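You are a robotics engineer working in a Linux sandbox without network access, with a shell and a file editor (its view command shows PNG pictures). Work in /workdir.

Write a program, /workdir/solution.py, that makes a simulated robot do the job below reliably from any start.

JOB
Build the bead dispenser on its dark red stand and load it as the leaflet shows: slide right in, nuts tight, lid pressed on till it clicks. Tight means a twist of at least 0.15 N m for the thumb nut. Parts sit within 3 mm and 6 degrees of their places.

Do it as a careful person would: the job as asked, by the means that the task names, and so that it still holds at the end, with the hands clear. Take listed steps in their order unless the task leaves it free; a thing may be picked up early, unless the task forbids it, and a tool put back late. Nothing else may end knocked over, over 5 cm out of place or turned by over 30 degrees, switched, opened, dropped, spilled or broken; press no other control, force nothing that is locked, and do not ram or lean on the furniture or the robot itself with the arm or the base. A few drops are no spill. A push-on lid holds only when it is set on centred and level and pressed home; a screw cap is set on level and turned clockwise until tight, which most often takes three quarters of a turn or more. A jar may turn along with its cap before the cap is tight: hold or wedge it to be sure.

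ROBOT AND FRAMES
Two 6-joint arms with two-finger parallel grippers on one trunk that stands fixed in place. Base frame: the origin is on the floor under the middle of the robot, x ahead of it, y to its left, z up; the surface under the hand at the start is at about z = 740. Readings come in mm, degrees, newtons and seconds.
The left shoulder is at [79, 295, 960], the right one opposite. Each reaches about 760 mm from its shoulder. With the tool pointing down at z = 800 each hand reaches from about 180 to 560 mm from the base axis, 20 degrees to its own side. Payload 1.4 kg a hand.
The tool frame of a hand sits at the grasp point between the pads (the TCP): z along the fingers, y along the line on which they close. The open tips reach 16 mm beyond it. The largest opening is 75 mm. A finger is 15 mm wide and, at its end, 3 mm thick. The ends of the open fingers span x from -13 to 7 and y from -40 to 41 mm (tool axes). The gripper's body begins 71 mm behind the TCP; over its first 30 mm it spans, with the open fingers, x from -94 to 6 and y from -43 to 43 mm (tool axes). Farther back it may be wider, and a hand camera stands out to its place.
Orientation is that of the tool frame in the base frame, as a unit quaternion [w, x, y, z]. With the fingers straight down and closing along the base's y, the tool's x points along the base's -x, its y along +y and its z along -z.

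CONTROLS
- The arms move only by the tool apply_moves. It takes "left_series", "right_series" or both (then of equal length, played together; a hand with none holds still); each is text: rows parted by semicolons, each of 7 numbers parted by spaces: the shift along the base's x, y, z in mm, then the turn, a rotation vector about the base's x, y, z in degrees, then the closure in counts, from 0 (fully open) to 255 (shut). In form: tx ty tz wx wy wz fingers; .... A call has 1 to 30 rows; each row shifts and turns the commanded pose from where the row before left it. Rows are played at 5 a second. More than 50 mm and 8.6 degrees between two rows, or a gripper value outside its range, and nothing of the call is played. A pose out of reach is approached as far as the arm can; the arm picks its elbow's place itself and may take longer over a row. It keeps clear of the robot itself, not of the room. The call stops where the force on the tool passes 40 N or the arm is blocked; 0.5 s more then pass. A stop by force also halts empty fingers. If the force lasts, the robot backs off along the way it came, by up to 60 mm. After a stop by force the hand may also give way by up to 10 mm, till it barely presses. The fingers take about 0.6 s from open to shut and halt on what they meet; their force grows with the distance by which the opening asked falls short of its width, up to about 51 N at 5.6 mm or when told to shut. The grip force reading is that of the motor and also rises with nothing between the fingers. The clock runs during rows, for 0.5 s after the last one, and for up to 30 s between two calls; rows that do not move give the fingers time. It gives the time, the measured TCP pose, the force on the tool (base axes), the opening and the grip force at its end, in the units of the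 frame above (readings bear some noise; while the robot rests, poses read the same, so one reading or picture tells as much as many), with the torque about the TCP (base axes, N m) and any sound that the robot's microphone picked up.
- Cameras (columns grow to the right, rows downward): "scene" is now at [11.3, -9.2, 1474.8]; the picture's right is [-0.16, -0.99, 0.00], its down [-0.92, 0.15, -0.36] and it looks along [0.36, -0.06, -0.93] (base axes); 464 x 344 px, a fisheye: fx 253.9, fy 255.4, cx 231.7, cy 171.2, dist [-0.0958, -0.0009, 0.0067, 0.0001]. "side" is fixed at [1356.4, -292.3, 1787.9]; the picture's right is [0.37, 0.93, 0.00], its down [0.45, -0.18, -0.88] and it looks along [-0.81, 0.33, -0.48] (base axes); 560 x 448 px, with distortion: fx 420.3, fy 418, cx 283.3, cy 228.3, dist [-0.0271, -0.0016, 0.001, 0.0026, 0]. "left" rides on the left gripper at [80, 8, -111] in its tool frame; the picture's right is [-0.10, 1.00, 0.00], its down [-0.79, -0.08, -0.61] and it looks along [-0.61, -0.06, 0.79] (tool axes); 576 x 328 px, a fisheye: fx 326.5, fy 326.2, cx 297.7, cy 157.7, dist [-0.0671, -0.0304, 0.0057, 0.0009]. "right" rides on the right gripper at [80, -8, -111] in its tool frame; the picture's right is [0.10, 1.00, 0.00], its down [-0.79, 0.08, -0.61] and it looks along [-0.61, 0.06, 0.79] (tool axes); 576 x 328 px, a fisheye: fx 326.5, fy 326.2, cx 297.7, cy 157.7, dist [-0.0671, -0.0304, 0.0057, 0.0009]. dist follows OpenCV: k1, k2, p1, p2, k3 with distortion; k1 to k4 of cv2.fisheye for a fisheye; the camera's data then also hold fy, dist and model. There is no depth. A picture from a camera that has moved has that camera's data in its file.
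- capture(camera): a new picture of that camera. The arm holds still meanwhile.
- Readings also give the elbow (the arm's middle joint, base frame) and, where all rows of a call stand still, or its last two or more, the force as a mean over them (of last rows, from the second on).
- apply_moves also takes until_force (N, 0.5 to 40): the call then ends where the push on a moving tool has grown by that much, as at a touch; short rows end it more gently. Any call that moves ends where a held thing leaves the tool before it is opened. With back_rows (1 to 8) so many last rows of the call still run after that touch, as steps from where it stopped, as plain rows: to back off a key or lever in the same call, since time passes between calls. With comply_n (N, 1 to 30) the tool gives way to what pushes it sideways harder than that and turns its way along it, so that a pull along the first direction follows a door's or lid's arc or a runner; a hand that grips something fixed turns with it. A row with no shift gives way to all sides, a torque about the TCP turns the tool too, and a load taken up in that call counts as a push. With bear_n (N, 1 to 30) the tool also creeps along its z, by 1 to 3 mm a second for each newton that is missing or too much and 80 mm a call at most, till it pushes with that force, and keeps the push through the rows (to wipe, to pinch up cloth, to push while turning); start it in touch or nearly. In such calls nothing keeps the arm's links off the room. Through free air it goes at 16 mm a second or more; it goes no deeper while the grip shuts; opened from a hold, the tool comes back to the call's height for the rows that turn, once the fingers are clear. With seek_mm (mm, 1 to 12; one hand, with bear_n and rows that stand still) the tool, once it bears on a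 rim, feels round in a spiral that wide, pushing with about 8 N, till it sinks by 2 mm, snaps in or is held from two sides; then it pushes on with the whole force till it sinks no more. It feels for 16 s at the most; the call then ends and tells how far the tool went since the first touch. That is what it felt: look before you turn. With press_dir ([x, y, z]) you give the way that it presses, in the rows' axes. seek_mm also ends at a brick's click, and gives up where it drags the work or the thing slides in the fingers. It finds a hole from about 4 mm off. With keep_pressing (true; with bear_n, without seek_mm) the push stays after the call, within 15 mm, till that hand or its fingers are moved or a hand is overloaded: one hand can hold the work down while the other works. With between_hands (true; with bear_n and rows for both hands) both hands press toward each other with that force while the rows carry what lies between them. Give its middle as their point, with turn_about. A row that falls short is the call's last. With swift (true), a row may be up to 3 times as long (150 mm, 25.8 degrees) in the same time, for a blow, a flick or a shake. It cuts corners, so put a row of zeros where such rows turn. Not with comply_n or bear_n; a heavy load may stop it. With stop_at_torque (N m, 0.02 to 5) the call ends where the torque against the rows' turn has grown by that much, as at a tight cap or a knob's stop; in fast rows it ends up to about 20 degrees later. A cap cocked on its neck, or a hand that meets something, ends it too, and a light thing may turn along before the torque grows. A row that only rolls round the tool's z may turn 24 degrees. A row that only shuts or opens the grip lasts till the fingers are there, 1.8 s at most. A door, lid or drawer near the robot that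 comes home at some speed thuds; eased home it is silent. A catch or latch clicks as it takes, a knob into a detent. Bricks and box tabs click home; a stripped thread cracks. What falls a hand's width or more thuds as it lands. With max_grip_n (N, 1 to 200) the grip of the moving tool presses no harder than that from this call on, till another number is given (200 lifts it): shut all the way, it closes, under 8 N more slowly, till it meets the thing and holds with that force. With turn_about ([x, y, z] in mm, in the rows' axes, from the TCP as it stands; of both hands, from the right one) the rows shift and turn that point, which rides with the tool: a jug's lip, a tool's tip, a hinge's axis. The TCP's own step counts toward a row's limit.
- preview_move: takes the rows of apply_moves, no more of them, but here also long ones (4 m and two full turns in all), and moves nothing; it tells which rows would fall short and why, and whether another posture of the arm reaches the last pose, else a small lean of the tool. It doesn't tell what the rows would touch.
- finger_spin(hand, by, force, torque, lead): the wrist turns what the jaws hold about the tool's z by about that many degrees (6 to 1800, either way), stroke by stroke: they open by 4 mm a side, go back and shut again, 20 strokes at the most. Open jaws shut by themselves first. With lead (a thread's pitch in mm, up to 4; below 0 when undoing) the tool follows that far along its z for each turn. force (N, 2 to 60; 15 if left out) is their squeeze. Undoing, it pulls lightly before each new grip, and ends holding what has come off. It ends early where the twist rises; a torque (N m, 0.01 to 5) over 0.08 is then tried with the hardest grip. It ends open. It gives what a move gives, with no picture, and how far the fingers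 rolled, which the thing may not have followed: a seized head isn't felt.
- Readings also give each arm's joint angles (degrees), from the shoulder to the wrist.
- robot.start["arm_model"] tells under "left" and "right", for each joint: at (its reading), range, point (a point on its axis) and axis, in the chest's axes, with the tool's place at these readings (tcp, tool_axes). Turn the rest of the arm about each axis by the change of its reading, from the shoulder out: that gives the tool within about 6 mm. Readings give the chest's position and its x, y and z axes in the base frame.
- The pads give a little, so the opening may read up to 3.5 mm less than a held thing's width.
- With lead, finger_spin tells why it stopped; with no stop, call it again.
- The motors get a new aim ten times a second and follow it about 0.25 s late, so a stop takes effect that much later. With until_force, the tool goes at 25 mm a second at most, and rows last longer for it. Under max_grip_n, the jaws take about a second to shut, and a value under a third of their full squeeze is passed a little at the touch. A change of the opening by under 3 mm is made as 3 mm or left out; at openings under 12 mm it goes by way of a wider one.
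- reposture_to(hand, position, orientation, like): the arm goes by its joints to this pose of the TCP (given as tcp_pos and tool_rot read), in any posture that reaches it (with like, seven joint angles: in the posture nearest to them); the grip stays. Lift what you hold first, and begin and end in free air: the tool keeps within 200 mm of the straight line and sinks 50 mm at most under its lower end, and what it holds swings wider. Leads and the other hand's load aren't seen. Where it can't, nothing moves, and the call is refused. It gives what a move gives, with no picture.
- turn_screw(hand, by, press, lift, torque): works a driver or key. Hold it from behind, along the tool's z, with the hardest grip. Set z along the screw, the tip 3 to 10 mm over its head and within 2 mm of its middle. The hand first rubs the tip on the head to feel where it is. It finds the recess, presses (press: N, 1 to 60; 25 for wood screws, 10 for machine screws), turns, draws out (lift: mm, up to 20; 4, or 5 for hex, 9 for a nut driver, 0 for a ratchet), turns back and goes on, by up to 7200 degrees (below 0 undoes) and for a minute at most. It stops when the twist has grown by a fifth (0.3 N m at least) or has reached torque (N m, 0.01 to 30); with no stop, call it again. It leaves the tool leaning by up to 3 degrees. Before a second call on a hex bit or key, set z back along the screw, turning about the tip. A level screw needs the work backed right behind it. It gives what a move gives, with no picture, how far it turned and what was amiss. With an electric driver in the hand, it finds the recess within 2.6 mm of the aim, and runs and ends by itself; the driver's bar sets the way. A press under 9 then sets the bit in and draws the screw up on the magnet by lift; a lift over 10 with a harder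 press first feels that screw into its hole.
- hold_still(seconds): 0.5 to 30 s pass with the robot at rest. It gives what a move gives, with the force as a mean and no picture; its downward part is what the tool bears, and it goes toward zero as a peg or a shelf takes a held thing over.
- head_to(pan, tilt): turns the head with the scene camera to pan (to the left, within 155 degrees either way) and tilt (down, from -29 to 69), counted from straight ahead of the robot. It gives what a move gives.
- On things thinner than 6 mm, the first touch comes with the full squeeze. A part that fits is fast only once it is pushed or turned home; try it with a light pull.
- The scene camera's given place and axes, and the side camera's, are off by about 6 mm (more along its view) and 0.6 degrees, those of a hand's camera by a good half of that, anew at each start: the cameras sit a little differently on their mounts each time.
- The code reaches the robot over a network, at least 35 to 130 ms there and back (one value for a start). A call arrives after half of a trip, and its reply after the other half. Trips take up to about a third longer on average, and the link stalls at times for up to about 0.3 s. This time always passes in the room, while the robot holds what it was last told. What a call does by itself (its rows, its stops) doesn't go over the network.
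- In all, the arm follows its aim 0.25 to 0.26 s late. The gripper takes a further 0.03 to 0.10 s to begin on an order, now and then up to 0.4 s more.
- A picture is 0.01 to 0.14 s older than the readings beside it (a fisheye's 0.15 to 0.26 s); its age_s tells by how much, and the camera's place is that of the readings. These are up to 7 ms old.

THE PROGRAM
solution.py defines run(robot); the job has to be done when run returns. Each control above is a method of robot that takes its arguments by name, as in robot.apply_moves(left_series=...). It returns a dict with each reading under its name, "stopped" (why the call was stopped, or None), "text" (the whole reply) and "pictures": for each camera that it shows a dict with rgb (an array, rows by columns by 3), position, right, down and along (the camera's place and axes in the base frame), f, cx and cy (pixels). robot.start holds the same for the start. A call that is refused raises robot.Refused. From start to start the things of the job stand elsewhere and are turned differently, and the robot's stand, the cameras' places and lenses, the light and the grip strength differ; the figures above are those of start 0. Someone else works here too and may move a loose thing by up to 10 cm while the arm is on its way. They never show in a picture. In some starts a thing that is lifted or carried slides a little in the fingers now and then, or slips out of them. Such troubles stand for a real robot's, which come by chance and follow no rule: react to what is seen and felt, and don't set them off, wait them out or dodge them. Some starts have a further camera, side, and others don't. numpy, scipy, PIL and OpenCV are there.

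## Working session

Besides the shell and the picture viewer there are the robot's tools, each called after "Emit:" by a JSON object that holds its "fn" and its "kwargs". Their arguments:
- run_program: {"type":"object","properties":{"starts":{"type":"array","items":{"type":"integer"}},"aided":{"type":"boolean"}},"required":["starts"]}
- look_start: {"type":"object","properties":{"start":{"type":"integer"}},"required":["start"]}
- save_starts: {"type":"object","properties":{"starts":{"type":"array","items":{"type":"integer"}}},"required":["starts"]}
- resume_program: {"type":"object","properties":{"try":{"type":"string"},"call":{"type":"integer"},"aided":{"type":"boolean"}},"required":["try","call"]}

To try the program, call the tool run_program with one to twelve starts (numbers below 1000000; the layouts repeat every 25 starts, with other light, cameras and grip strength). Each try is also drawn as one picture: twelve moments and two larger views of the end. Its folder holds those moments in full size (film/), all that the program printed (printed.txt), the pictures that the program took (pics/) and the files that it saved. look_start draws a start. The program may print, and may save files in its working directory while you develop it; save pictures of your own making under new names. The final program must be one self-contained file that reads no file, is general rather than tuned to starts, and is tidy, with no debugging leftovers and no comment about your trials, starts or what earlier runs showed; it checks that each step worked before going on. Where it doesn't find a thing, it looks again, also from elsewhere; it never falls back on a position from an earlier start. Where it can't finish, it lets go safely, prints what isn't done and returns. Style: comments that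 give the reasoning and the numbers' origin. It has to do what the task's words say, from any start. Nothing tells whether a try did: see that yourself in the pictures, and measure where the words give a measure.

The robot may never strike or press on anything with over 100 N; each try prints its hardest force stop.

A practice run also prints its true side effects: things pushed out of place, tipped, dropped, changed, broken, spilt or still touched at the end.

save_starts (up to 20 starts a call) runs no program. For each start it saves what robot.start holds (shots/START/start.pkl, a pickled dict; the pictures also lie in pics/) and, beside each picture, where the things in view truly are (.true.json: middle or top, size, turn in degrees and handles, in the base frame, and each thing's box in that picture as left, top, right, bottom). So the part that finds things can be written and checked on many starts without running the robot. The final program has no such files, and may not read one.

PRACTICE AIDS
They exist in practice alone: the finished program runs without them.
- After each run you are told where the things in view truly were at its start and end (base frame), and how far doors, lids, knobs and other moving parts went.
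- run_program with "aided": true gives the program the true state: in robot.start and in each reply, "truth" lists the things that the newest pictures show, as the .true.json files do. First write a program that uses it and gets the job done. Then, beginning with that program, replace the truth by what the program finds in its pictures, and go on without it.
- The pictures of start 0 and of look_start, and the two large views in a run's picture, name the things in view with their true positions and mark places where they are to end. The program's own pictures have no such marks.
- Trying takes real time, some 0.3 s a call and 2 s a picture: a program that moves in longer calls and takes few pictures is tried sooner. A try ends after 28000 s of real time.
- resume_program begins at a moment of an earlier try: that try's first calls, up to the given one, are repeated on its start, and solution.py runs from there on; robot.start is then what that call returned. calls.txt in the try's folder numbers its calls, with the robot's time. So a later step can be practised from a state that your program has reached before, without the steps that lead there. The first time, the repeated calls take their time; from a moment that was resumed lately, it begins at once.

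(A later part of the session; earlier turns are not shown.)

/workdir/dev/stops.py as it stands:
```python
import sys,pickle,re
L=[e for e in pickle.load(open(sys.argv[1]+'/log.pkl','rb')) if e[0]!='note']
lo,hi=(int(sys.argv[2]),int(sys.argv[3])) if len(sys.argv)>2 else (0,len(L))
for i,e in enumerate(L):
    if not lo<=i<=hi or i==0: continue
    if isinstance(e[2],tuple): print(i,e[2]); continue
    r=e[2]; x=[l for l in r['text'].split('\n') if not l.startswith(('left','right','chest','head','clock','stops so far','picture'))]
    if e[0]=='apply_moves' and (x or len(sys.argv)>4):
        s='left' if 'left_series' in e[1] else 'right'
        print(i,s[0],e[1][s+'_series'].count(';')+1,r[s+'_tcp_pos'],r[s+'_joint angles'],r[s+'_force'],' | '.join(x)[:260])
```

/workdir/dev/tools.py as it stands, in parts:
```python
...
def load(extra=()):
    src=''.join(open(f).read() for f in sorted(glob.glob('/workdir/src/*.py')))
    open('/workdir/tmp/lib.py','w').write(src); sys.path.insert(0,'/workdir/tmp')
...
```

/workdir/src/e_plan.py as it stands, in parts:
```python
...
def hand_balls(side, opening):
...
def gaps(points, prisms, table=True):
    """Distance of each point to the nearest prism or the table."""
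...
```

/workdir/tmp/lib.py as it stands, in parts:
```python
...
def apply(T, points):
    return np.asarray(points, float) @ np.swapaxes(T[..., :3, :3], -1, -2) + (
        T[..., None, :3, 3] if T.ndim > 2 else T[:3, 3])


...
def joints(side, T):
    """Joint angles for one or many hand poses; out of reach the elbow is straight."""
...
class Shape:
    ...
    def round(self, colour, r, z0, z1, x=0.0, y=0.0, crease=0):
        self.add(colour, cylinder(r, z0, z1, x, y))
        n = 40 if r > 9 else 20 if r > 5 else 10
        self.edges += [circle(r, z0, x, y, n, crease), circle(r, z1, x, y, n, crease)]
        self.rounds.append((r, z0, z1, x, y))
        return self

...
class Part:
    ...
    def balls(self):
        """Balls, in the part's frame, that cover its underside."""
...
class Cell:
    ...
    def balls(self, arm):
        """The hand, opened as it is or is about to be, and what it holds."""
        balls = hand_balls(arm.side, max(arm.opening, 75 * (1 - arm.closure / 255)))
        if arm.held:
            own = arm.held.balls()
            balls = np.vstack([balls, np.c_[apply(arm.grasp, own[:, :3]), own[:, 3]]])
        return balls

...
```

View /workdir/tmp/m.png

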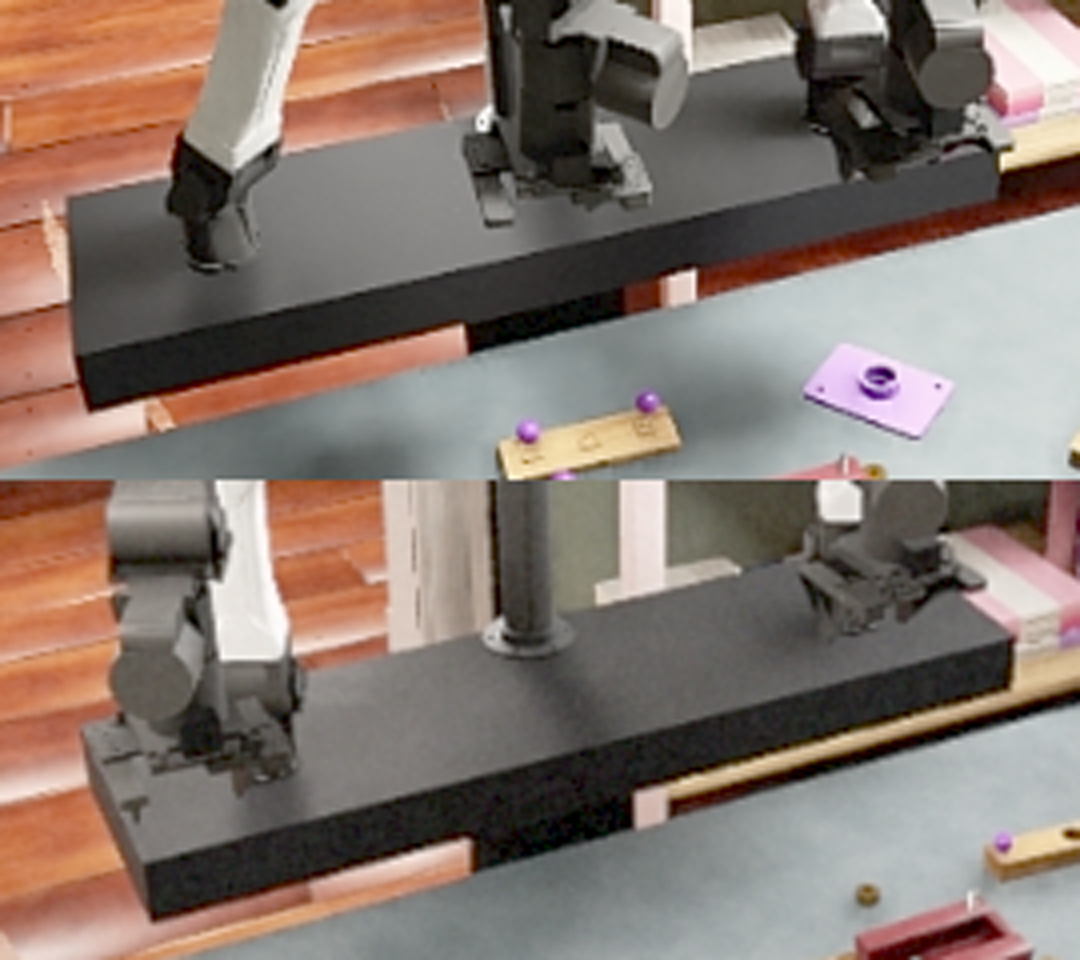

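```bash
cd /workdir; cat > tmp/t3.py <<'EOF'
import pickle,re,types,glob,json,numpy as np
np.set_printoptions(precision=1,suppress=True,linewidth=170)
m=types.ModuleType('s'); exec(''.join(open(f).read() for f in sorted(glob.glob('src/[a-e]*.py'))),m.__dict__)
# triangulate beam corners from the two side pictures
def ray(s,u,v):
    c=json.load(open(f'shots/{s}/pics/000_side.json')); d=np.array(c['right'])*(u-c['cx'])/c['f']+np.array(c['down'])*(v-c['cy'])/c['fy']+np.array(c['along']); return np.array(c['position']),d
for s,x0,y0,pts in ((0,90,230,[(66,198),(78,355),(998,150),(88,408)]),(12,110,230-120,[(82,728),(143,863),(1012,638),(152,918)])):
    for u,v in pts:
        p,d=ray(s,x0+u/4,y0+v/4); print(s,[(p+d*(z-p[2])/d[2]).round() for z in (900,840)])
P=pickle.load(open('runs/014_start17/prev.pkl','rb'))
T=[];y=[];short=[]
for H,n,r in P:
    t=r['text']
    if 'joint' in t: 
        continue
    T.append(H); y.append('body' in t)
T=np.array(T);y=np.array(y); balls=m.hand_balls('right',45); pts=m.apply(T,balls[:,:3])
best=[]
for x1 in range(100,190,5):
  for y1 in range(370,450,5):
    for top in (890,900,910,920):
        g=(m.gaps(pts,[(x1-125,0,0,125,y1,0,top)],table=False)-balls[:,3]).min(1)
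        best.append((g[y].max()-g[~y].min(),min(((g<t)!=y).sum() for t in range(-10,40,2)),x1,y1,top,g[y].max(),g[~y].min()))
for b in sorted(best,key=lambda b:b[1])[:8]: print(np.array(b))
EOF
python3 tmp/t3.py
```

```text
0 [array([ -23., -423.,  900.]), array([-116., -432.,  840.])]
0 [array([ 205., -420.,  900.]), array([ 127., -429.,  840.])]
0 [array([220., 390., 900.]), array([143., 436., 840.])]
0 [array([ 272., -415.,  900.]), array([ 198., -424.,  840.])]
12 [array([ -15., -434.,  900.]), array([-117., -418.,  840.])]
12 [array([ 213., -436.,  900.]), array([ 125., -421.,  840.])]
12 [array([219., 388., 900.]), array([131., 453., 840.])]
12 [array([ 288., -447.,  900.]), array([ 204., -433.,  840.])]
[102.2  63.  165.  445.  890.   63.4 -38.9]
[100.8  63.  175.  445.  890.   61.9 -38.9]
[ 96.2  63.  180.  445.  890.   57.3 -38.9]
[102.2  64.  155.  445.  890.   63.4 -38.9]
[102.2  64.  160.  445.  890.   63.4 -38.9]
[102.2  65.  155.  440.  890.   63.4 -38.9]
[102.2  65.  160.  440.  890.   63.4 -38.9]
[102.2  65.  170.  440.  890.   63.4 -38.9]
```

```bash
cd /workdir; sed -i 's/for top in (890,900,910,920)/for top in (830,840,850,860,870,880)/' tmp/t3.py; cat >> tmp/t3.py <<'EOF'
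b=sorted(best,key=lambda b:b[1])[0]; x1,y1,top=130,425,840
G=m.gaps(pts,[(x1-125,0,0,125,y1,0,top)],table=False)-balls[:,3]; g=G.min(1); q=m.joints('right',T)
print('refused with largest gaps')
for i in np.argsort(-np.where(y,g,-999))[:14]: print(round(g[i]),T[i,:3,3].round(),q[i].round(),balls[G[i].argmin()])
print('allowed with least gaps')
for i in np.argsort(np.where(~y,g,999))[:10]: print(round(g[i]),T[i,:3,3].round(),q[i].round(),balls[G[i].argmin()])
EOF
python3 tmp/t3.py | tail -34
```

```text
[ 94.4  51.  155.  420.  840.  105.5  11.1]
[ 89.4  51.  170.  440.  860.   80.5  -8.9]
[ 88.2  51.  175.  440.  860.   77.4 -10.8]
[ 88.2  51.  175.  445.  860.   77.4 -10.8]
[ 99.4  52.  150.  415.  830.  116.4  17. ]
[ 97.5  52.  150.  420.  840.  108.6  11.1]
[ 94.4  52.  155.  425.  840.  105.5  11.1]
[ 90.3  52.  165.  430.  850.   91.4   1.1]
refused with largest gaps
113 [ 251. -315.  888.] [ -5. -26. 144.  42.  90.  -0.] [  83.   -8. -123.   22.]
109 [ 233. -212.  930.] [ 31. -50. 149.  41.  96.   8.] [  83.   -8. -123.   22.]
84 [ 199. -316.  917.] [-25. -34. 141.  73.  90. 102.] [  0.  -24.5   6.    2. ]
79 [ 185. -280.  920.] [-29. -44. 147.  74.  50. -84.] [ 5.  24.5  4.5  2. ]
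78 [ 178. -246.  924.] [ -12.  -33.  142.   79.   51. -102.] [ 5.  24.5  4.5  2. ]
78 [ 121. -267.  926.] [ 29. -37. 140.  77.  90.  -2.] [ 0.  24.5  6.   2. ]
78 [ 216. -301.  826.] [  0.  -5. 145.  40.  90.  -3.] [ 4.  25.5 -8.   3. ]
77 [ 124. -343.  925.] [-41. -47. 142.  78.  97.  44.] [  0.  -24.5   6.    2. ]
75 [ 128. -271.  923.] [ 26. -36. 140.  76.  90.  -5.] [ 0.  24.5  6.   2. ]
71 [ 232. -375.  868.] [-21. -38. 156.  32.  96.  10.] [  83.   -8. -123.   22.]
69 [ 122. -416.  918.] [ -97.  -28.  141.   79.   52. -109.] [ 5.  24.5  4.5  2. ]
69 [ 224. -208.  866.] [ 24. -36. 156.  32.  80. -18.] [  83.   -8. -123.   22.]
66 [ 121. -210.  914.] [ 33. -38. 143.  75.  90.  79.] [  0.  -24.5   6.    2. ]
62 [ 175. -325.  906.] [-19. -36. 143.  74. 100.  96.] [  0.  -24.5   6.    2. ]
allowed with least gaps
11 [ 191. -460.  786.] [-50.  -5. 157.   8.  92.   7.] [  83.   -8. -123.   22.]
12 [ 239. -341.  787.] [-11. -11. 161.  11.  96.  16.] [  83.   -8. -123.   22.]
17 [ 258. -340.  787.] [-10.  -6. 158.  10.  96.  17.] [  83.   -8. -123.   22.]
18 [ 256. -177.  811.] [ 32. -14. 159.   4.  91.   2.] [  83.   -8. -123.   22.]
21 [ 209. -439.  759.] [-38.  17. 141.  22.  90. -24.] [  83.   -8. -123.   22.]
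23 [ 225. -539.  753.] [-56.  19. 140.   2.  84. -17.] [  83.   -8. -123.   22.]
23 [ 124. -516.  844.] [-84. -28. 162.  11.  69. -27.] [  83.   -8. -123.   22.]
23 [ 151. -169.  872.] [ 72. -14. 141.  65. 118. 115.] [  5.  -24.5   4.5   2. ]
25 [ 139. -126.  873.] [ 56.  -7. 134.  53.  90.  43.] [ 0.  24.5  6.   2. ]
26 [ 121. -473.  827.] [-81.  -3. 143.  40.  90.  47.] [  3.  -26.5 -19.    4. ]
```

```bash
cd /workdir; cat > tmp/t4.py <<'EOF'
import pickle,re,types,glob,json,numpy as np
np.set_printoptions(precision=1,suppress=True,linewidth=170)
m=types.ModuleType('s'); exec(''.join(open(f).read() for f in sorted(glob.glob('src/[a-e]*.py'))),m.__dict__)
P=[p for p in pickle.load(open('runs/014_start17/prev.pkl','rb')) if 'joint' not in p[2]['text']]
T=np.array([p[0] for p in P]);y=np.array(['body' in p[2]['text'] for p in P]); q=m.joints('right',T)
base=m.hand_balls('right',45)
res=[]
for rail in (36,50,65,80):
 for rz in (-88,-100):
  balls=np.vstack([base,[(x,s*rail,rz,10) for x in (-70,-44,-18) for s in (1,-1)]]); pts=m.apply(T,balls[:,:3])
  g1=(m.gaps(pts,[(5,0,0,125,425,0,840)],table=False)-balls[:,3]).min(1)
  for R in range(30,90,5):
    for top in range(960,1060,20):
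      for cx in (60,70,80):
        g2=(m.gaps(pts,[(cx,-300,0,0,0,R,top)],table=False)-balls[:,3]).min(1); g=np.minimum(g1,g2)
        e=[((g<t)!=y).sum() for t in range(0,40,2)]
        res.append((min(e),2*np.argmin(e),rail,rz,R,top,cx,g[y].max(),(g[~y]<g[y].max()).sum()))
for b in sorted(res)[:6]: print(np.array(b))
for b in sorted(res,key=lambda b:b[-1])[:6]: print(np.array(b))
_,t,rail,rz,R,top,cx,_,_=sorted(res)[0]
balls=np.vstack([base,[(x,s*rail,rz,10) for x in (-70,-44,-18) for s in (1,-1)]]); pts=m.apply(T,balls[:,:3])
G=m.gaps(pts,[(5,0,0,125,425,0,840),(cx,-300,0,0,0,R,top)],table=False)-balls[:,3]; g=G.min(1)
print('refused with largest gaps')
for i in np.argsort(-np.where(y,g,-999))[:12]: print(round(g[i]),T[i,:3,3].round(),q[i].round(),balls[G[i].argmin()],pts[i,G[i].argmin()].round())
print('allowed with least gaps')
for i in np.argsort(np.where(~y,g,999))[:8]: print(round(g[i]),T[i,:3,3].round(),q[i].round(),balls[G[i].argmin()],pts[i,G[i].argmin()].round())
EOF
python3 tmp/t4.py
```

```text
[ 36.   22.   80.  -88.   40.  960.   80.   41.7  91. ]
[ 36.   32.   65.  -88.   30.  960.   80.   45.6  80. ]
[  36.    36.    65.  -100.    35.   960.    70.    51.2   91. ]
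[  37.    22.    80.  -100.    40.   960.    80.    46.6  107. ]
[  37.    22.    80.  -100.    45.   960.    70.    46.6  101. ]
[ 37.   24.   80.  -88.   40.  980.   60.   41.7  72. ]
[ 38.   36.   65.  -88.   30.  960.   60.   45.9  59. ]
[ 43.   24.   80.  -88.   30.  960.   70.   41.7  60. ]
[ 38.   24.   80.  -88.   30.  980.   60.   41.7  61. ]
[ 42.   30.   80.  -88.   35.  960.   60.   42.1  61. ]
[ 41.   24.   80.  -88.   35.  980.   60.   41.7  62. ]
[ 41.   24.   80.  -88.   40.  960.   60.   41.7  63. ]
refused with largest gaps
42 [ 204. -185.  834.] [ 43. -11. 146.  43.  80. -77.] [-28.   28.5 -30.    6. ] [ 168. -180.  869.]
39 [ 187. -451.  859.] [-62.  -7. 138.  49.  90.  66.] [  0.  -24.5   6.    2. ] [ 168. -436.  853.]
37 [ 258. -173.  775.] [ 36.  11. 142.  27.  80. -92.] [-70.  80. -88.  10.] [ 162. -180.  874.]
34 [ 190. -127.  844.] [ 65.  -5. 140.  45.  90. -90.] [-28.   28.5 -30.    6. ] [ 152. -141.  874.]
33 [ 180. -163.  855.] [ 36. -11. 142.  49.  90.  67.] [  5.  -24.5   4.5   2. ] [ 163. -181.  850.]
32 [ 192. -147.  809.] [ 26.  -2. 151.  32.  50. -91.] [-28.   28.5 -30.    6. ] [ 166. -158.  850.]
31 [ 149. -370.  890.] [-45. -25. 143.  62.  90.  17.] [  83.   -8. -123.   22.] [ 102. -301. 1013.]
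29 [ 190. -181.  823.] [ 48. -11. 150.  42. 110.  90.] [  1.  -28.5 -30.    6. ] [ 163. -194.  851.]
27 [ 122. -416.  918.] [ -97.  -28.  141.   79.   52. -109.] [-18.  80. -88.  10.] [  69. -343.  997.]
26 [ 185. -411.  829.] [-51.  -6. 145.  41.  90.  39.] [  3.  -26.5 -19.    4. ] [ 159. -408.  848.]
26 [ 190. -229.  814.] [ 42. -10. 152.  38.  90. -49.] [-28.   28.5 -30.    6. ] [ 161. -201.  844.]
26 [ 127. -209.  884.] [ 58. -37. 148.  61.  83. -44.] [ -4.  36. -88.  10.] [  94. -228.  972.]
allowed with least gaps
-11 [ 239. -341.  787.] [-11. -11. 161.  11.  96.  16.] [  83.   -8. -123.   22.] [ 130. -291.  874.]
-3 [ 213. -267.  832.] [ 14. -18. 152.  37.  87. -19.] [  83.   -8. -123.   22.] [ 130. -330.  939.]
6 [ 198. -327.  896.] [ -42.  -20.  142.   74.   53. -115.] [-18.  80. -88.  10.] [ 108. -336.  975.]
7 [ 258. -340.  787.] [-10.  -6. 158.  10.  96.  17.] [  83.   -8. -123.   22.] [ 148. -290.  874.]
9 [ 148. -462.  851.] [-59. -23. 151.  35. 100.  28.] [  83.   -8. -123.   22.] [ 137. -342.  938.]
10 [ 220. -291.  879.] [ 19. -23. 144.  59.  90. -84.] [-18.  80. -88.  10.] [ 138. -292.  967.]
11 [ 198. -230.  881.] [ 32. -24. 143.  61.  80. -87.] [-18.  80. -88.  10.] [ 127. -266.  971.]
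11 [ 214. -259.  778.] [  9.   5. 150.  25.  90.  22.] [  83.   -8. -123.   22.] [ 132. -248.  901.]
```

```bash
cd /workdir; cat > tmp/t4.py <<'EOF'
import pickle,re,types,glob,json,numpy as np
from scipy.optimize import minimize
np.set_printoptions(precision=1,suppress=True,linewidth=170)
m=types.ModuleType('s'); exec(''.join(open(f).read() for f in sorted(glob.glob('src/[a-e]*.py'))),m.__dict__)
P=[p for p in pickle.load(open('runs/014_start17/prev.pkl','rb')) if 'joint' not in p[2]['text']]
T=np.array([p[0] for p in P]);y=np.array(['body' in p[2]['text'] for p in P]); q=m.joints('right',T)
def G(x,T=T):
    B=np.array([(x[0],0,x[1],x[2]),(x[3],x[4],x[5],x[6]),(x[3],-x[4],x[5],x[6]),(-44,0,x[7],x[8])])
    return m.gaps(m.apply(T,B[:,:3]),[(5,0,0,125,425,0,840),(x[9],-300,0,0,0,x[10],x[11])],table=False)-B[:,3]
x0=np.array([-10,-10,50,-44,40,-90,60,-170,70,70,45,980.])
def loss(x): return np.logaddexp(0,np.where(y,1,-1)*G(x).min(1)/3).sum()+((x-x0)**2).sum()/2000
r=minimize(loss,x0,method='Powell'); x=r.x; g=G(x).min(1); print(x,r.fun,((g<0)!=y).sum(),np.sort(g[y])[-12:],np.sort(g[~y])[:12])
for i in np.argsort(-np.where(y,g,-999))[:8]: print(round(g[i]),T[i,:3,3].round(),q[i].round(),G(x)[i].round(),P[i][2]['text'][28:110])
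EOF
python3 tmp/t4.py
```

```text
[  -7.9   -9.3   48.2  -59.5   11.   -36.2   84.8 -143.3  127.9   58.5   44.1  958.7] 97.63708664902451 25 [ 1.7  1.9  2.2  2.5  3.1  6.   6.  13.6 15.3 15.6 29.9 34.1] [-21.3 -14.1 -13.4 -13.2  -5.8  -4.6  -4.2  -2.9  -2.8  -1.3  -0.9   0.2]
34 [ 251. -315.  888.] [ -5. -26. 144.  42.  90.  -0.] [ 90. 108. 108.  34.]  row 3 (row 3: the arm would meet the robot's body; short by 15.0 mm and 0.0 degre
30 [ 216. -301.  826.] [  0.  -5. 145.  40.  90.  -3.] [46. 62. 63. 30.]  row 3 (row 3: the arm would meet the robot's body; short by 28.0 mm and 0.0 degre
16 [ 233. -212.  930.] [ 31. -50. 149.  41.  96.   8.] [97. 94. 92. 16.]  row 4 (row 4: the arm would meet the robot's body; short by 38.0 mm and 0.0 degre
15 [ 254. -239.  774.] [ 21.  -1. 157.   9. 104.  44.] [79. 83. 74. 15.]  row 3 (row 3: the arm would meet the robot's body; short by 11.0 mm and 0.0 degre
14 [ 180. -163.  855.] [ 36. -11. 142.  49.  90.  67.] [14. 34. 24. 30.]  row 2 (row 2: the arm would meet the robot's body; short by 15.0 mm and 0.0 degre
6 [ 149. -370.  890.] [-45. -25. 143.  62.  90.  17.] [15. 18.  9.  6.]  row 4 (row 4: the arm would meet the robot's body; short by 19.0 mm and 0.0 degre
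6 [ 190. -181.  823.] [ 48. -11. 150.  42. 110.  90.] [15. 22.  8.  6.]  row 3 (row 3: the arm would meet the robot's body; short by 30.0 mm and 0.0 degre
3 [ 258. -173.  775.] [ 36.  11. 142.  27.  80. -92.] [77.  3. 21. 16.]  row 8 (row 8: the arm would meet the robot's body; short by 7.0 mm and 0.0 degree
```

```bash
cd /workdir; for r in runs/00[6-9]* runs/01[0-3]*; do [ -f $r/log.pkl ] && python3 dev/stops.py $r 2>/dev/null | grep -i "left the tool\|slid" | sed "s|^|$r |" | cut -c1-330; done; grep -c TAKE runs/0*/out.txt runs/00*/printed.txt | grep -v ":0"; grep -H "WIDE" runs/01*/out.txt | cut -c1-150
```

```text
runs/010_start12 187 l 22 [528.2, 85.4, 854.6] [27.0, 49.5, 0.0, 62.7, 50.0, 108.0, 45.4] [0.1, -0.4, 1.0] stopped in row 4 (left hand): the held thing left the tool; the commanded pose is now the measured one
runs/011_start12 33 l 14 [483.9, 177.7, 908.0] [10.0, 38.5, 0.0, 69.6, 71.3, 89.1, 90.4] [0.2, -0.6, 0.2] heard: thud | stopped in row 10 (left hand): the held thing left the tool; the commanded pose is now the measured one
runs/013_start14 50 l 27 [383.1, 320.6, 886.3] [-2.3, 12.4, 0.0, 111.3, 49.9, 106.2, 66.9] [-0.6, -0.1, 0.4] stopped in row 10 (left hand): the held thing left the tool; the commanded pose is now the measured one
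runs/013_start14 66 l 21 [454.7, 376.6, 879.5] [-8.3, 22.8, 0.0, 100.3, 39.1, 105.8, 38.8] [-1.6, -0.5, -0.6] stopped in row 6 (left hand): the held thing left the tool; the commanded pose is now the measured one
runs/013_start12/out.txt:10
runs/013_start14/out.txt:12
runs/013_start17/out.txt:14
runs/013_start3/out.txt:4
runs/013_start5/out.txt:6
runs/010_start12/out.txt:   WIDE 0.5799749482630028 0.5814474144745128 [ 1.09  0.14 -1.93 -0.6   0.8  -0.  ]
runs/010_start12/out.txt:   WIDE 0.0880477746327718 0.3333333333333333 [ 1.01  5.53 -4.13 -0.13  0.02 -0.  ]
runs/010_start12/out.txt:   WIDE 0.11680630048116047 0.3505476576586564 [ 1.04  5.44 -4.57  0.2  -0.09 -0.  ]
runs/010_start12/out.txt:   WIDE 0.16130126317342122 0.43846153846153846 [-4.31 -3.7   3.66 -0.6  -0.34 -0.  ]
runs/010_start12/out.txt:   WIDE 0.5468175992369652 0.5952884217103321 [-0.26  0.3   0.01  0.65 -0.01 -0.  ]
runs/010_start12/out.txt:   WIDE 0.5249999999999999 0.5959465086460112 [-0.26  0.55  1.15  1.21 -1.8   0.  ]
runs/010_start12/out.txt:   WIDE 0.24679917792176329 0.31612860406629556 [-11.42  -2.25   2.24  -1.98  10.26   0.  ]
runs/010_start12/out.txt:   WIDE 0.16714675095242756 0.4187622950883473 [ 7.15  5.61  7.95  8.46  0.89 -0.  ]
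runs/010_start12/out.txt:   WIDE 0.15392853929126848 0.353837248419101 [-1.01  1.    6.2   1.49  1.09  0.  ]
runs/010_start12/out.txt:   WIDE 0.20039221451152114 0.3808651483058929 [-0.92  0.71  6.14  1.48  0.82 -0.  ]
runs/010_start12/out.txt:   WIDE 0.12697052897433495 0.41118421052631576 [ 5.03  0.14  5.12 -0.57  0.01  0.  ]
runs/010_start12/out.txt:   WIDE 0.05114773909250895 0.5342116239998076 [ 3.09 -2.3   5.11 -0.05 -0.06  0.  ]
runs/010_start12/out.txt:   WIDE 0.0 0.11943512875586748 [-2.89 -2.6  -7.79 -0.    0.04 -0.  ]
runs/010_start12/out.txt:   WIDE 0.10309129245579243 0.7122906446456909 [ 1.94  2.88  7.56 -0.05  0.14 -0.  ]
runs/010_start14/out.txt:   WIDE 0.08333333333333333 0.44968299803759976 [ 6.08  3.61 -3.05  0.05  0.16  0.  ]
runs/010_start14/out.txt:   WIDE 0.0 0.4671164754750929 [ 6.07  3.66 -3.15  0.19  0.05  0.  ]
runs/010_start14/out.txt:   WIDE 0.10238246321678161 0.3538653389864484 [-1.15  5.5  -4.21  0.17  0.27  0.  ]
runs/010_start14/out.txt:   WIDE 0.07096774193548387 0.6009622647648766 [-10.87  -8.71  -4.81  -6.13   3.77  -0.  ]
runs/010_start14/out.txt:   WIDE 0.0 0.4109079400077463 [ 3.26 -5.74  8.38  0.44  0.63  0.  ]
runs/010_start14/out.txt:   WIDE 0.327792650507763 0.4596368019282818 [-3.68  2.42  2.88 -0.51  0.54 -0.  ]
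runs/010_start14/out.txt:   WIDE 0.0 0.46228279334803424 [ 0.95 -7.57  6.86 -0.58  2.18 -0.  ]
runs/010_start14/out.txt:   WIDE 0.2963119416074319 0.29758657701877933 [-3.83 -0.08 -1.18  0.45  2.34 -0.  ]
runs/010_start14/out.txt:   WIDE 0.3909224724710578 0.40940145738054035 [ 0.65 -3.85 -1.62 -2.92 -0.42  0.  ]
runs/010_start14/out.txt:   WIDE 0.273324200298105 0.4038859818315153 [ 0.74 -3.84 -2.   -3.06  0.03  0.  ]
runs/010_start14/out.txt:   WIDE 0.347047118920212 0.4185517898290465 [ 0.91 -3.74 -1.63 -2.82 -0.7   0.  ]
runs/010_start14/out.txt:   WIDE 0.0763888888888889 0.10975686667693986 [ -4.43 -10.69  -0.71  -0.67   0.52  -0.  ]
runs/010_start14/out.txt:   WIDE 0.07881678537362152 0.07957655626038711 [ -7.72 -10.58  -0.93  -2.41   2.1   -0.  ]
runs/010_start14/out.txt:   WIDE 0.0 0.0 [0. 0. 0. 0. 0. 0.]
runs/010_start14/out.txt:   WIDE 0.0 0.0 [0. 0. 0. 0. 0. 0.]
runs/010_start14/out.txt:   WIDE 0.08793646461951236 0.8055555555555556 [16.78  8.68  6.51  2.69 -4.67  0.  ]
runs/010_start14/out.txt:   WIDE 0.0 0.0019238367515046978 [ 5.65 -4.8  -2.21  0.06  0.03  0.  ]
runs/010_start14/out.txt:   WIDE 0.022303720511365355 0.11403448612262042 [ 1.57 -9.5   9.44 -1.52 -0.67 -0.  ]
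runs/010_start14/out.txt:   WIDE 0.0 0.2217983165261103 [  3.33  -8.28 -11.25  -1.13   0.82  -0.  ]
runs/010_start14/out.txt:   WIDE 0.0 0.2608490956546647 [  3.66  -8.27 -10.86  -1.1    0.54  -0.  ]
runs/010_start14/out.txt:   WIDE 0.008187873807225016 0.24370529812262653 [  3.91  -7.32 -10.83  -2.01   1.64  -0.  ]
runs/010_start17/out.txt:   WIDE 0.37009251713752744 0.3395951682066011 [ 8.41  3.89 -7.02  2.04  1.   -0.  ]
runs/010_start17/out.txt:   WIDE 0.3209714191881093 0.3916722831697432 [ 7.94  5.15 -6.88  1.53 -0.18  0.  ]
runs/010_start17/out.txt:   WIDE 0.36027084387500175 0.4063656624098576 [ 8.73  5.41 -5.71  0.24  0.11  0.  ]
runs/010_start17/out.txt:   WIDE 0.20387830237547555 0.452008679178026 [ 5.48 -1.6  -0.02 -0.1   0.13  0.  ]
runs/010_start17/out.txt:   WIDE 0.2743384867906571 0.5791589592141619 [ 5.45 -1.56  0.06 -0.16  0.4   0.  ]
runs/010_start17/out.txt:   WIDE 0.2891910662253698 0.6457260861992836 [ 5.44 -1.91  0.27  0.06  0.15  0.  ]
runs/010_start17/out.txt:   WIDE 0.5015642448880331 0.5080551972698973 [-1.76  0.34  0.23  0.93  0.5  -0.  ]
runs/010_start17/out.txt:   WIDE 0.5666493478169043 0.6207785926628531 [ 1.77 -1.86 -2.26 -1.68 -1.01  0.  ]
runs/010_start17/out.txt:   WIDE 0.5680831840326046 0.5873939968449506 [ 1.28 -2.39 -1.38 -1.12 -1.01 -0.  ]
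runs/011_start12/out.txt:   WIDE 0.22059352638621302 0.36080621111960637 [-0.09 10.23  7.84  1.68  0.61 -0.44]
runs/011_start12/out.txt:   WIDE 0.20342342352744808 0.33061911799013616 [ 0.28 10.53  8.3   1.91  0.33 -0.53]
runs/011_start14/out.txt:   WIDE 0.3144786391617255 0.6119572618259833 [ 2.52  2.51 -4.72  0.39 -0.06 -0.  ]
runs/011_start14/out.txt:   WIDE 0.24629550494178373 0.4384669293310041 [-0.68 -2.36  8.46 -0.98  0.77  0.  ]
runs/011_start14/out.txt:   WIDE 0.3852507251004378 0.4429030014136258 [ 0.42  7.63  0.51  3.56 -0.48 -0.  ]
runs/011_start14/out.txt:   WIDE 0.28288507440240324 0.519535547459611 [-5.31  3.5   2.83 -6.68  6.02 -0.  ]
runs/013_start14/out.txt:   WIDE 0.37 0.9 [  6.34   6.32 -15.3    9.53  -6.83   2.67]
runs/013_start14/out.txt:   WIDE 0.26 0.44 [ 0.67 -2.66  7.72 -1.07  0.38  0.  ]
runs/013_start17/out.txt:   WIDE 0.05 0.81 [ 2.95 -2.84 11.86 -0.   -0.   -0.  ]
```

```bash
cd /workdir; head -75 runs/013_start14/out.txt | cut -c1-160; cat runs/013_start14/printed.txt | tail -5 | cut -c1-600
```

```text
stand 0.8321616699358556 (array([500.52,  77.25, 742.85]), np.float64(-89.95052477630553))
left mount [-0.73  0.15  0.53 -0.05  0.06 -0.08] off [-0.13  0.07  0.1   1.07  0.27 -1.73 -1.37 -4.98 -0.4 ]
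right mount [-6.18 -1.45  4.15  0.03  0.02 -0.16] off [  0.11   0.05  -0.3   -3.89   0.42   0.68 -25.81  -5.67  -1.98]
STEP slide 96.8
TAKE slide left 5.3 25 30 [282.17 342.83 741.33]
  refit 0.94 0.94 47 [ 4.07  2.07 -1.64 -0.09  0.25  0.05]
  refit 0.91 0.91 53 [-0.05  0.03 -0.37 -0.    0.1   0.14]
  refit 0.92 0.92 59 [ 0.09 -0.   -0.05  0.05  0.12  0.03]
  closed 14.7 [-0.98  0.21  0.15]
   held 0.97 39 [-0.08  0.01  0.79 -0.19  0.07  0.65] anchor 0.0 0
Looking again for the slide: it slipped out of the fingers
TAKE slide left 5.3 25 30 [359.61 391.47 739.75]
  refit 0.9 0.9 47 [ 3.67  0.35 -0.8   0.17  0.22  0.2 ]
  refit 0.87 0.87 53 [ 0.35 -0.52 -0.11  0.07  0.13  0.15]
  refit 0.93 0.93 59 [-0.04  0.05  0.39 -0.01  0.18  0.12]
  closed 14.7 [-1.18  0.82  0.56]
   WIDE 0.37 0.9 [  6.34   6.32 -15.3    9.53  -6.83   2.67]
   held 0.9 30 [  6.34   6.32 -15.3    9.53  -6.83   2.67] anchor 0.0 0
Looking again for the slide: it slipped out of the fingers
TAKE slide left 5.3 25 30 [393.57 413.35 740.78]
  refit 0.88 0.88 48 [ 3.07 -0.08 -1.19  0.23  0.17  0.14]
  refit 0.86 0.86 53 [ 0.42 -0.55 -0.14  0.14  0.08  0.17]
  refit 0.94 0.94 59 [ 0.47 -0.77  0.    0.04  0.24  0.19]
  closed 14.7 [-0.62  0.92  0.27]
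   held 0.95 40 [-0.65 -0.17  1.19 -0.73  0.69  0.52] anchor 0.0 0
   held 0.98 40 [-0.08 -0.11 -0.05 -0.2   0.36  0.04] anchor 0.89 20
   held 0.97 34 [-0.09  0.18  0.09  0.18  0.02  0.1 ] anchor 0.0 0
  line [-1.57  0.6  10.7   0.64 -0.05  0.73] TRUE [2.1 0.4 1.9] tilt 2
   held 0.94 35 [-0.17 -0.13 -0.36 -0.26 -0.    0.07] anchor 0.8 30
  line [ 0.6  -0.2  -1.55 -0.14 -0.1   0.15] TRUE [0.7 0.6 1.6] tilt 1
   held 0.96 34 [ 0.17 -0.17 -0.13 -0.19 -0.12 -0.16] anchor 0.7 32
  line [ 0.94  0.21 -1.27 -0.1  -0.04 -0.07] TRUE [1.3 0.9 1.9] tilt 1
   held 0.96 35 [ 0.12 -0.14 -0.15 -0.16 -0.19 -0.1 ] anchor 0.74 32
  line [ 0.41  0.08 -1.68 -0.25 -0.17  0.07] TRUE [1.3 1.4 1.5] tilt 1
   held 0.96 30 [-0.17  0.12  0.13  0.14  0.22  0.09] anchor 0.75 42
  peck 0 0 False in by 7.1 [-0.25  0.15  1.71 -0.31 -0.16  0.16] [0.0, 0.3, 0.5] TRUE [ 0.5  0.1 -0. ] tilt 1
  left 1.0 39 [ 0.1  -0.19  0.01  0.28 -0.66  0.32] TRUE [ 0.8 -0.1 -0.5] tilt 0
STEP cover 189.1
TAKE cover left 3.7 15 50 [546.08 235.58 737.85]
  refit 0.69 0.69 106 [6.03 0.43 2.4  0.16 0.01 0.23]
  refit 0.76 0.76 104 [0.17 0.05 2.51 0.26 0.03 0.06]
  refit 0.77 0.77 104 [-0.19 -0.46 -0.13 -0.01  0.03 -0.04]
  refit 0.75 0.75 104 [ 0.23 -0.65 -0.16  0.08 -0.02 -0.04]
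  closed 34.9 [-0.08  0.12  0.45]
   held 0.68 94 [ 0.2   0.56  0.47  0.36 -0.26  0.09] anchor 0.0 0
   held 0.72 94 [-0.04 -0.08  0.09  0.15  0.18  0.09] anchor 0.88 163
   held 0.74 92 [-0.02  0.    0.02  0.1   0.11  0.05] anchor 0.9 42
  line [-2.07  0.5   9.16  0.52  0.65 -0.41] TRUE [ 0.1  0.1 -0.4] tilt 1
   held 0.78 94 [-0.02 -0.03 -0.   -0.03 -0.07  0.04] anchor 0.91 49
  line [ 0.09  2.06 -1.04  0.04 -0.07  0.31] TRUE [0.4 0.1 0.4] tilt 0
   held 0.8 94 [0.   0.01 0.02 0.   0.03 0.03] anchor 0.89 50
  line [ 0.82  1.66 -0.46  0.11  0.    0.17] TRUE [-0.1 -0.2 -0.1] tilt 0
   held 0.75 93 [ 0.   -0.01  0.04  0.06 -0.14 -0.01] anchor 0.89 45
  line [ 1.15 -0.62  1.24  0.02 -0.34 -0.06] TRUE [ 0.1  0.1 -0.4] tilt 0
   held 0.8 94 [-0.04  0.   -0.02 -0.11  0.13  0.05] anchor 0.79 62
  peck 0 0 False in by 5.8 [-0.49  0.06  1.7  -0.04 -0.26  0.17] [3.5, -2.4, 0.4] TRUE [ 0.7 -0.3  0.5] tilt 0
  left 0.69 102 [ 0.25 -0.65  0.13 -0.3  -0.43  0.53] TRUE [0.1 0.2 0.2] tilt 0
STEP nut 1 237.1
TAKE nut left 8.1 25 60 [322.53 131.81 740.43]
  refit 0.72 0.72 96 [ 0.54 -1.24 -1.59  0.05  0.16  0.  ]
  refit 0.7 0.7 95 [ 0.06 -0.25 -0.32  0.06  0.14 -0.  ]
  refit 0.61 0.61 94 [ 0.1   0.06 -0.01  0.03  0.15  0.  ]
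  closed 20.8 [ 1.17 -0.9   0.09]
   held 0.64 56 [ 0.16 -0.1   0.55  0.41  0.53  0.  ] anchor 0.93 31
   held 0.71 56 [ 0.01  0.02 -0.04  0.02 -0.1  -0.  ] anchor 0.74 149
   held 0.74 56 [-0.04  0.01  0.02  0.27  0.19 -0.  ] anchor 0.74 120
  line [-2.74  1.11  9.07  0.41  0.62 -0.59] TRUE [0.4 0.3 0.1] tilt 1
   held 0.74 56 [ 0.02 -0.   -0.02 -0.09 -0.08  0.  ] anchor 0.76 116
  line [ 0.32 -0.1  -0.1  -0.12  0.01 -0.03] TRUE [ 0.6  0.3 -0.1] tilt 2
   held 0.82 52 [-0.5   0.16 -0.58  0.04  1.02 -0.  ] anchor 0.74 118
  peck 0 0 False in by 5.0 [ 0.4  -0.32  3.3  -0.22 -0.03  0.01] [0.8, 0.1, 6.3] TRUE [ 0.8  0.7 -0. ] tilt 0
  left 0.75 95 [ 0.09 -0.    0.36 -0.07  1.25  0.  ] TRUE [0.5 0.2 0.4] tilt 0
TIGHTEN left 40 0 120
  turn 120 0.3 20.2 [-0.13, 0.17, 0.04] [-3.0, 0.7, -0.1] 
  turn 120 0.7 19.8 [-0.06, 0.06, 0.08] [-7.8, 0.7, 0.1] 
```

```bash
cd /workdir; for f in runs/00[7-9]*/ runs/01[0-3]*/; do t=$f/out.txt; [ -f $t ] || t=$f/printed.txt; awk -v f=$f '/TAKE slide|take slide/{print f, $0; n=0; on=1; next} /TAKE|take /{on=0} on&&/closed|held|line|slipped/{if(n++<5) print "     ",$0}' $t; done 2>/dev/null | cut -c1-140 | tail -90
```

```text
runs/013_start12/ TAKE slide left 2.1 0 175 [360.14 362.49 740.2 ]
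        closed 14.5 [-0.56 -0.27  0.1 ]
         held 0.86 36 [ 0.4  -0.09  0.19  0.34  0.29 -0.35] anchor 0.99 38
         held 0.92 36 [-0.11 -0.    0.03  0.05  0.15  0.01] anchor 0.88 172
         held 0.94 36 [-0.04  0.    0.02  0.02  0.12 -0.04] anchor 0.97 91
        line [-1.42  3.35 10.31  0.15 -0.12 -0.06] TRUE [ 0.2  0.5 -0.5] tilt 1
runs/013_start14/ TAKE slide left 5.3 25 30 [282.17 342.83 741.33]
        closed 14.7 [-0.98  0.21  0.15]
         held 0.97 39 [-0.08  0.01  0.79 -0.19  0.07  0.65] anchor 0.0 0
      Looking again for the slide: it slipped out of the fingers
runs/013_start14/ TAKE slide left 5.3 25 30 [359.61 391.47 739.75]
        closed 14.7 [-1.18  0.82  0.56]
         held 0.9 30 [  6.34   6.32 -15.3    9.53  -6.83   2.67] anchor 0.0 0
      Looking again for the slide: it slipped out of the fingers
runs/013_start14/ TAKE slide left 5.3 25 30 [393.57 413.35 740.78]
        closed 14.7 [-0.62  0.92  0.27]
         held 0.95 40 [-0.65 -0.17  1.19 -0.73  0.69  0.52] anchor 0.0 0
         held 0.98 40 [-0.08 -0.11 -0.05 -0.2   0.36  0.04] anchor 0.89 20
         held 0.97 34 [-0.09  0.18  0.09  0.18  0.02  0.1 ] anchor 0.0 0
        line [-1.57  0.6  10.7   0.64 -0.05  0.73] TRUE [2.1 0.4 1.9] tilt 2
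runs/013_start17/ TAKE slide right 0.0 0 180 [444.17  -5.64 740.65]
        closed 14.6 [-0.52  0.16 -0.98]
         held 0.84 31 [-0.87  0.77  0.96  0.33  0.15 -0.06] anchor 0.0 0
         held 0.81 32 [ 0.29 -0.34 -0.   -0.5  -0.62 -0.09] anchor 0.93 132
         held 0.85 33 [-0.11  0.1  -0.07  0.24  0.35 -0.05] anchor 0.89 95
        line [-2.37 -0.1  10.25 -0.16  0.34  0.32] TRUE [ 0.6 -0.2 -0.6] tilt 1
runs/013_start3/ TAKE slide left 7.5 0 0 [397.53 284.21 740.26]
        closed 14.7 [ 0.1  -0.27  0.89]
         held 1.0 25 [ 0.07  0.52  0.39 -0.02  0.13  0.1 ] anchor 0.0 0
         held 1.0 25 [-0.1  -0.03 -0.08 -0.03  0.13  0.1 ] anchor 0.96 19
runs/013_start3/ TAKE slide right 7.5 35 145 [343.37  91.58 740.  ]
        closed 14.6 [ 0.45 -0.64  0.01]
         held 0.92 57 [-0.3   0.3  -0.34 -0.22  0.02  0.02] anchor 0.81 147
         held 0.81 59 [-0.53  0.25 -0.45  0.02  0.81 -0.64] anchor 0.7 154
         held 0.88 59 [ 0.21 -0.33  0.08 -0.01 -0.35  0.55] anchor 0.67 113
        line [ 0.53 -1.44 10.9  -0.48 -0.15  0.06] 
runs/013_start5/ TAKE slide left 0.3 0 105 [378.32 197.95 742.81]
        closed 14.4 [-0.23  1.14  0.43]
         held 0.94 88 [-1.04 -0.27  0.44 -0.37  0.44  0.12] anchor 0.81 67
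         held 0.91 88 [ 0.07  0.03 -0.13 -0.14  0.15 -0.02] anchor 1.0 8
runs/013_start5/ TAKE slide right 0.3 0 220 [332.75 133.18 740.  ]
        closed 14.4 [0.11 0.65 0.32]
         held 0.85 59 [ 0.9   0.08  0.59  0.84  0.01 -0.61] anchor 0.0 0
         held 0.78 49 [ 0.25 -0.12  0.17  0.15 -0.27 -0.27] anchor 0.81 154
         held 0.85 47 [ 0.02  0.1  -0.05 -0.02  0.24  0.02] anchor 0.74 133
        line [-3.03  2.05  9.04 -0.47  0.58  0.06] 
```

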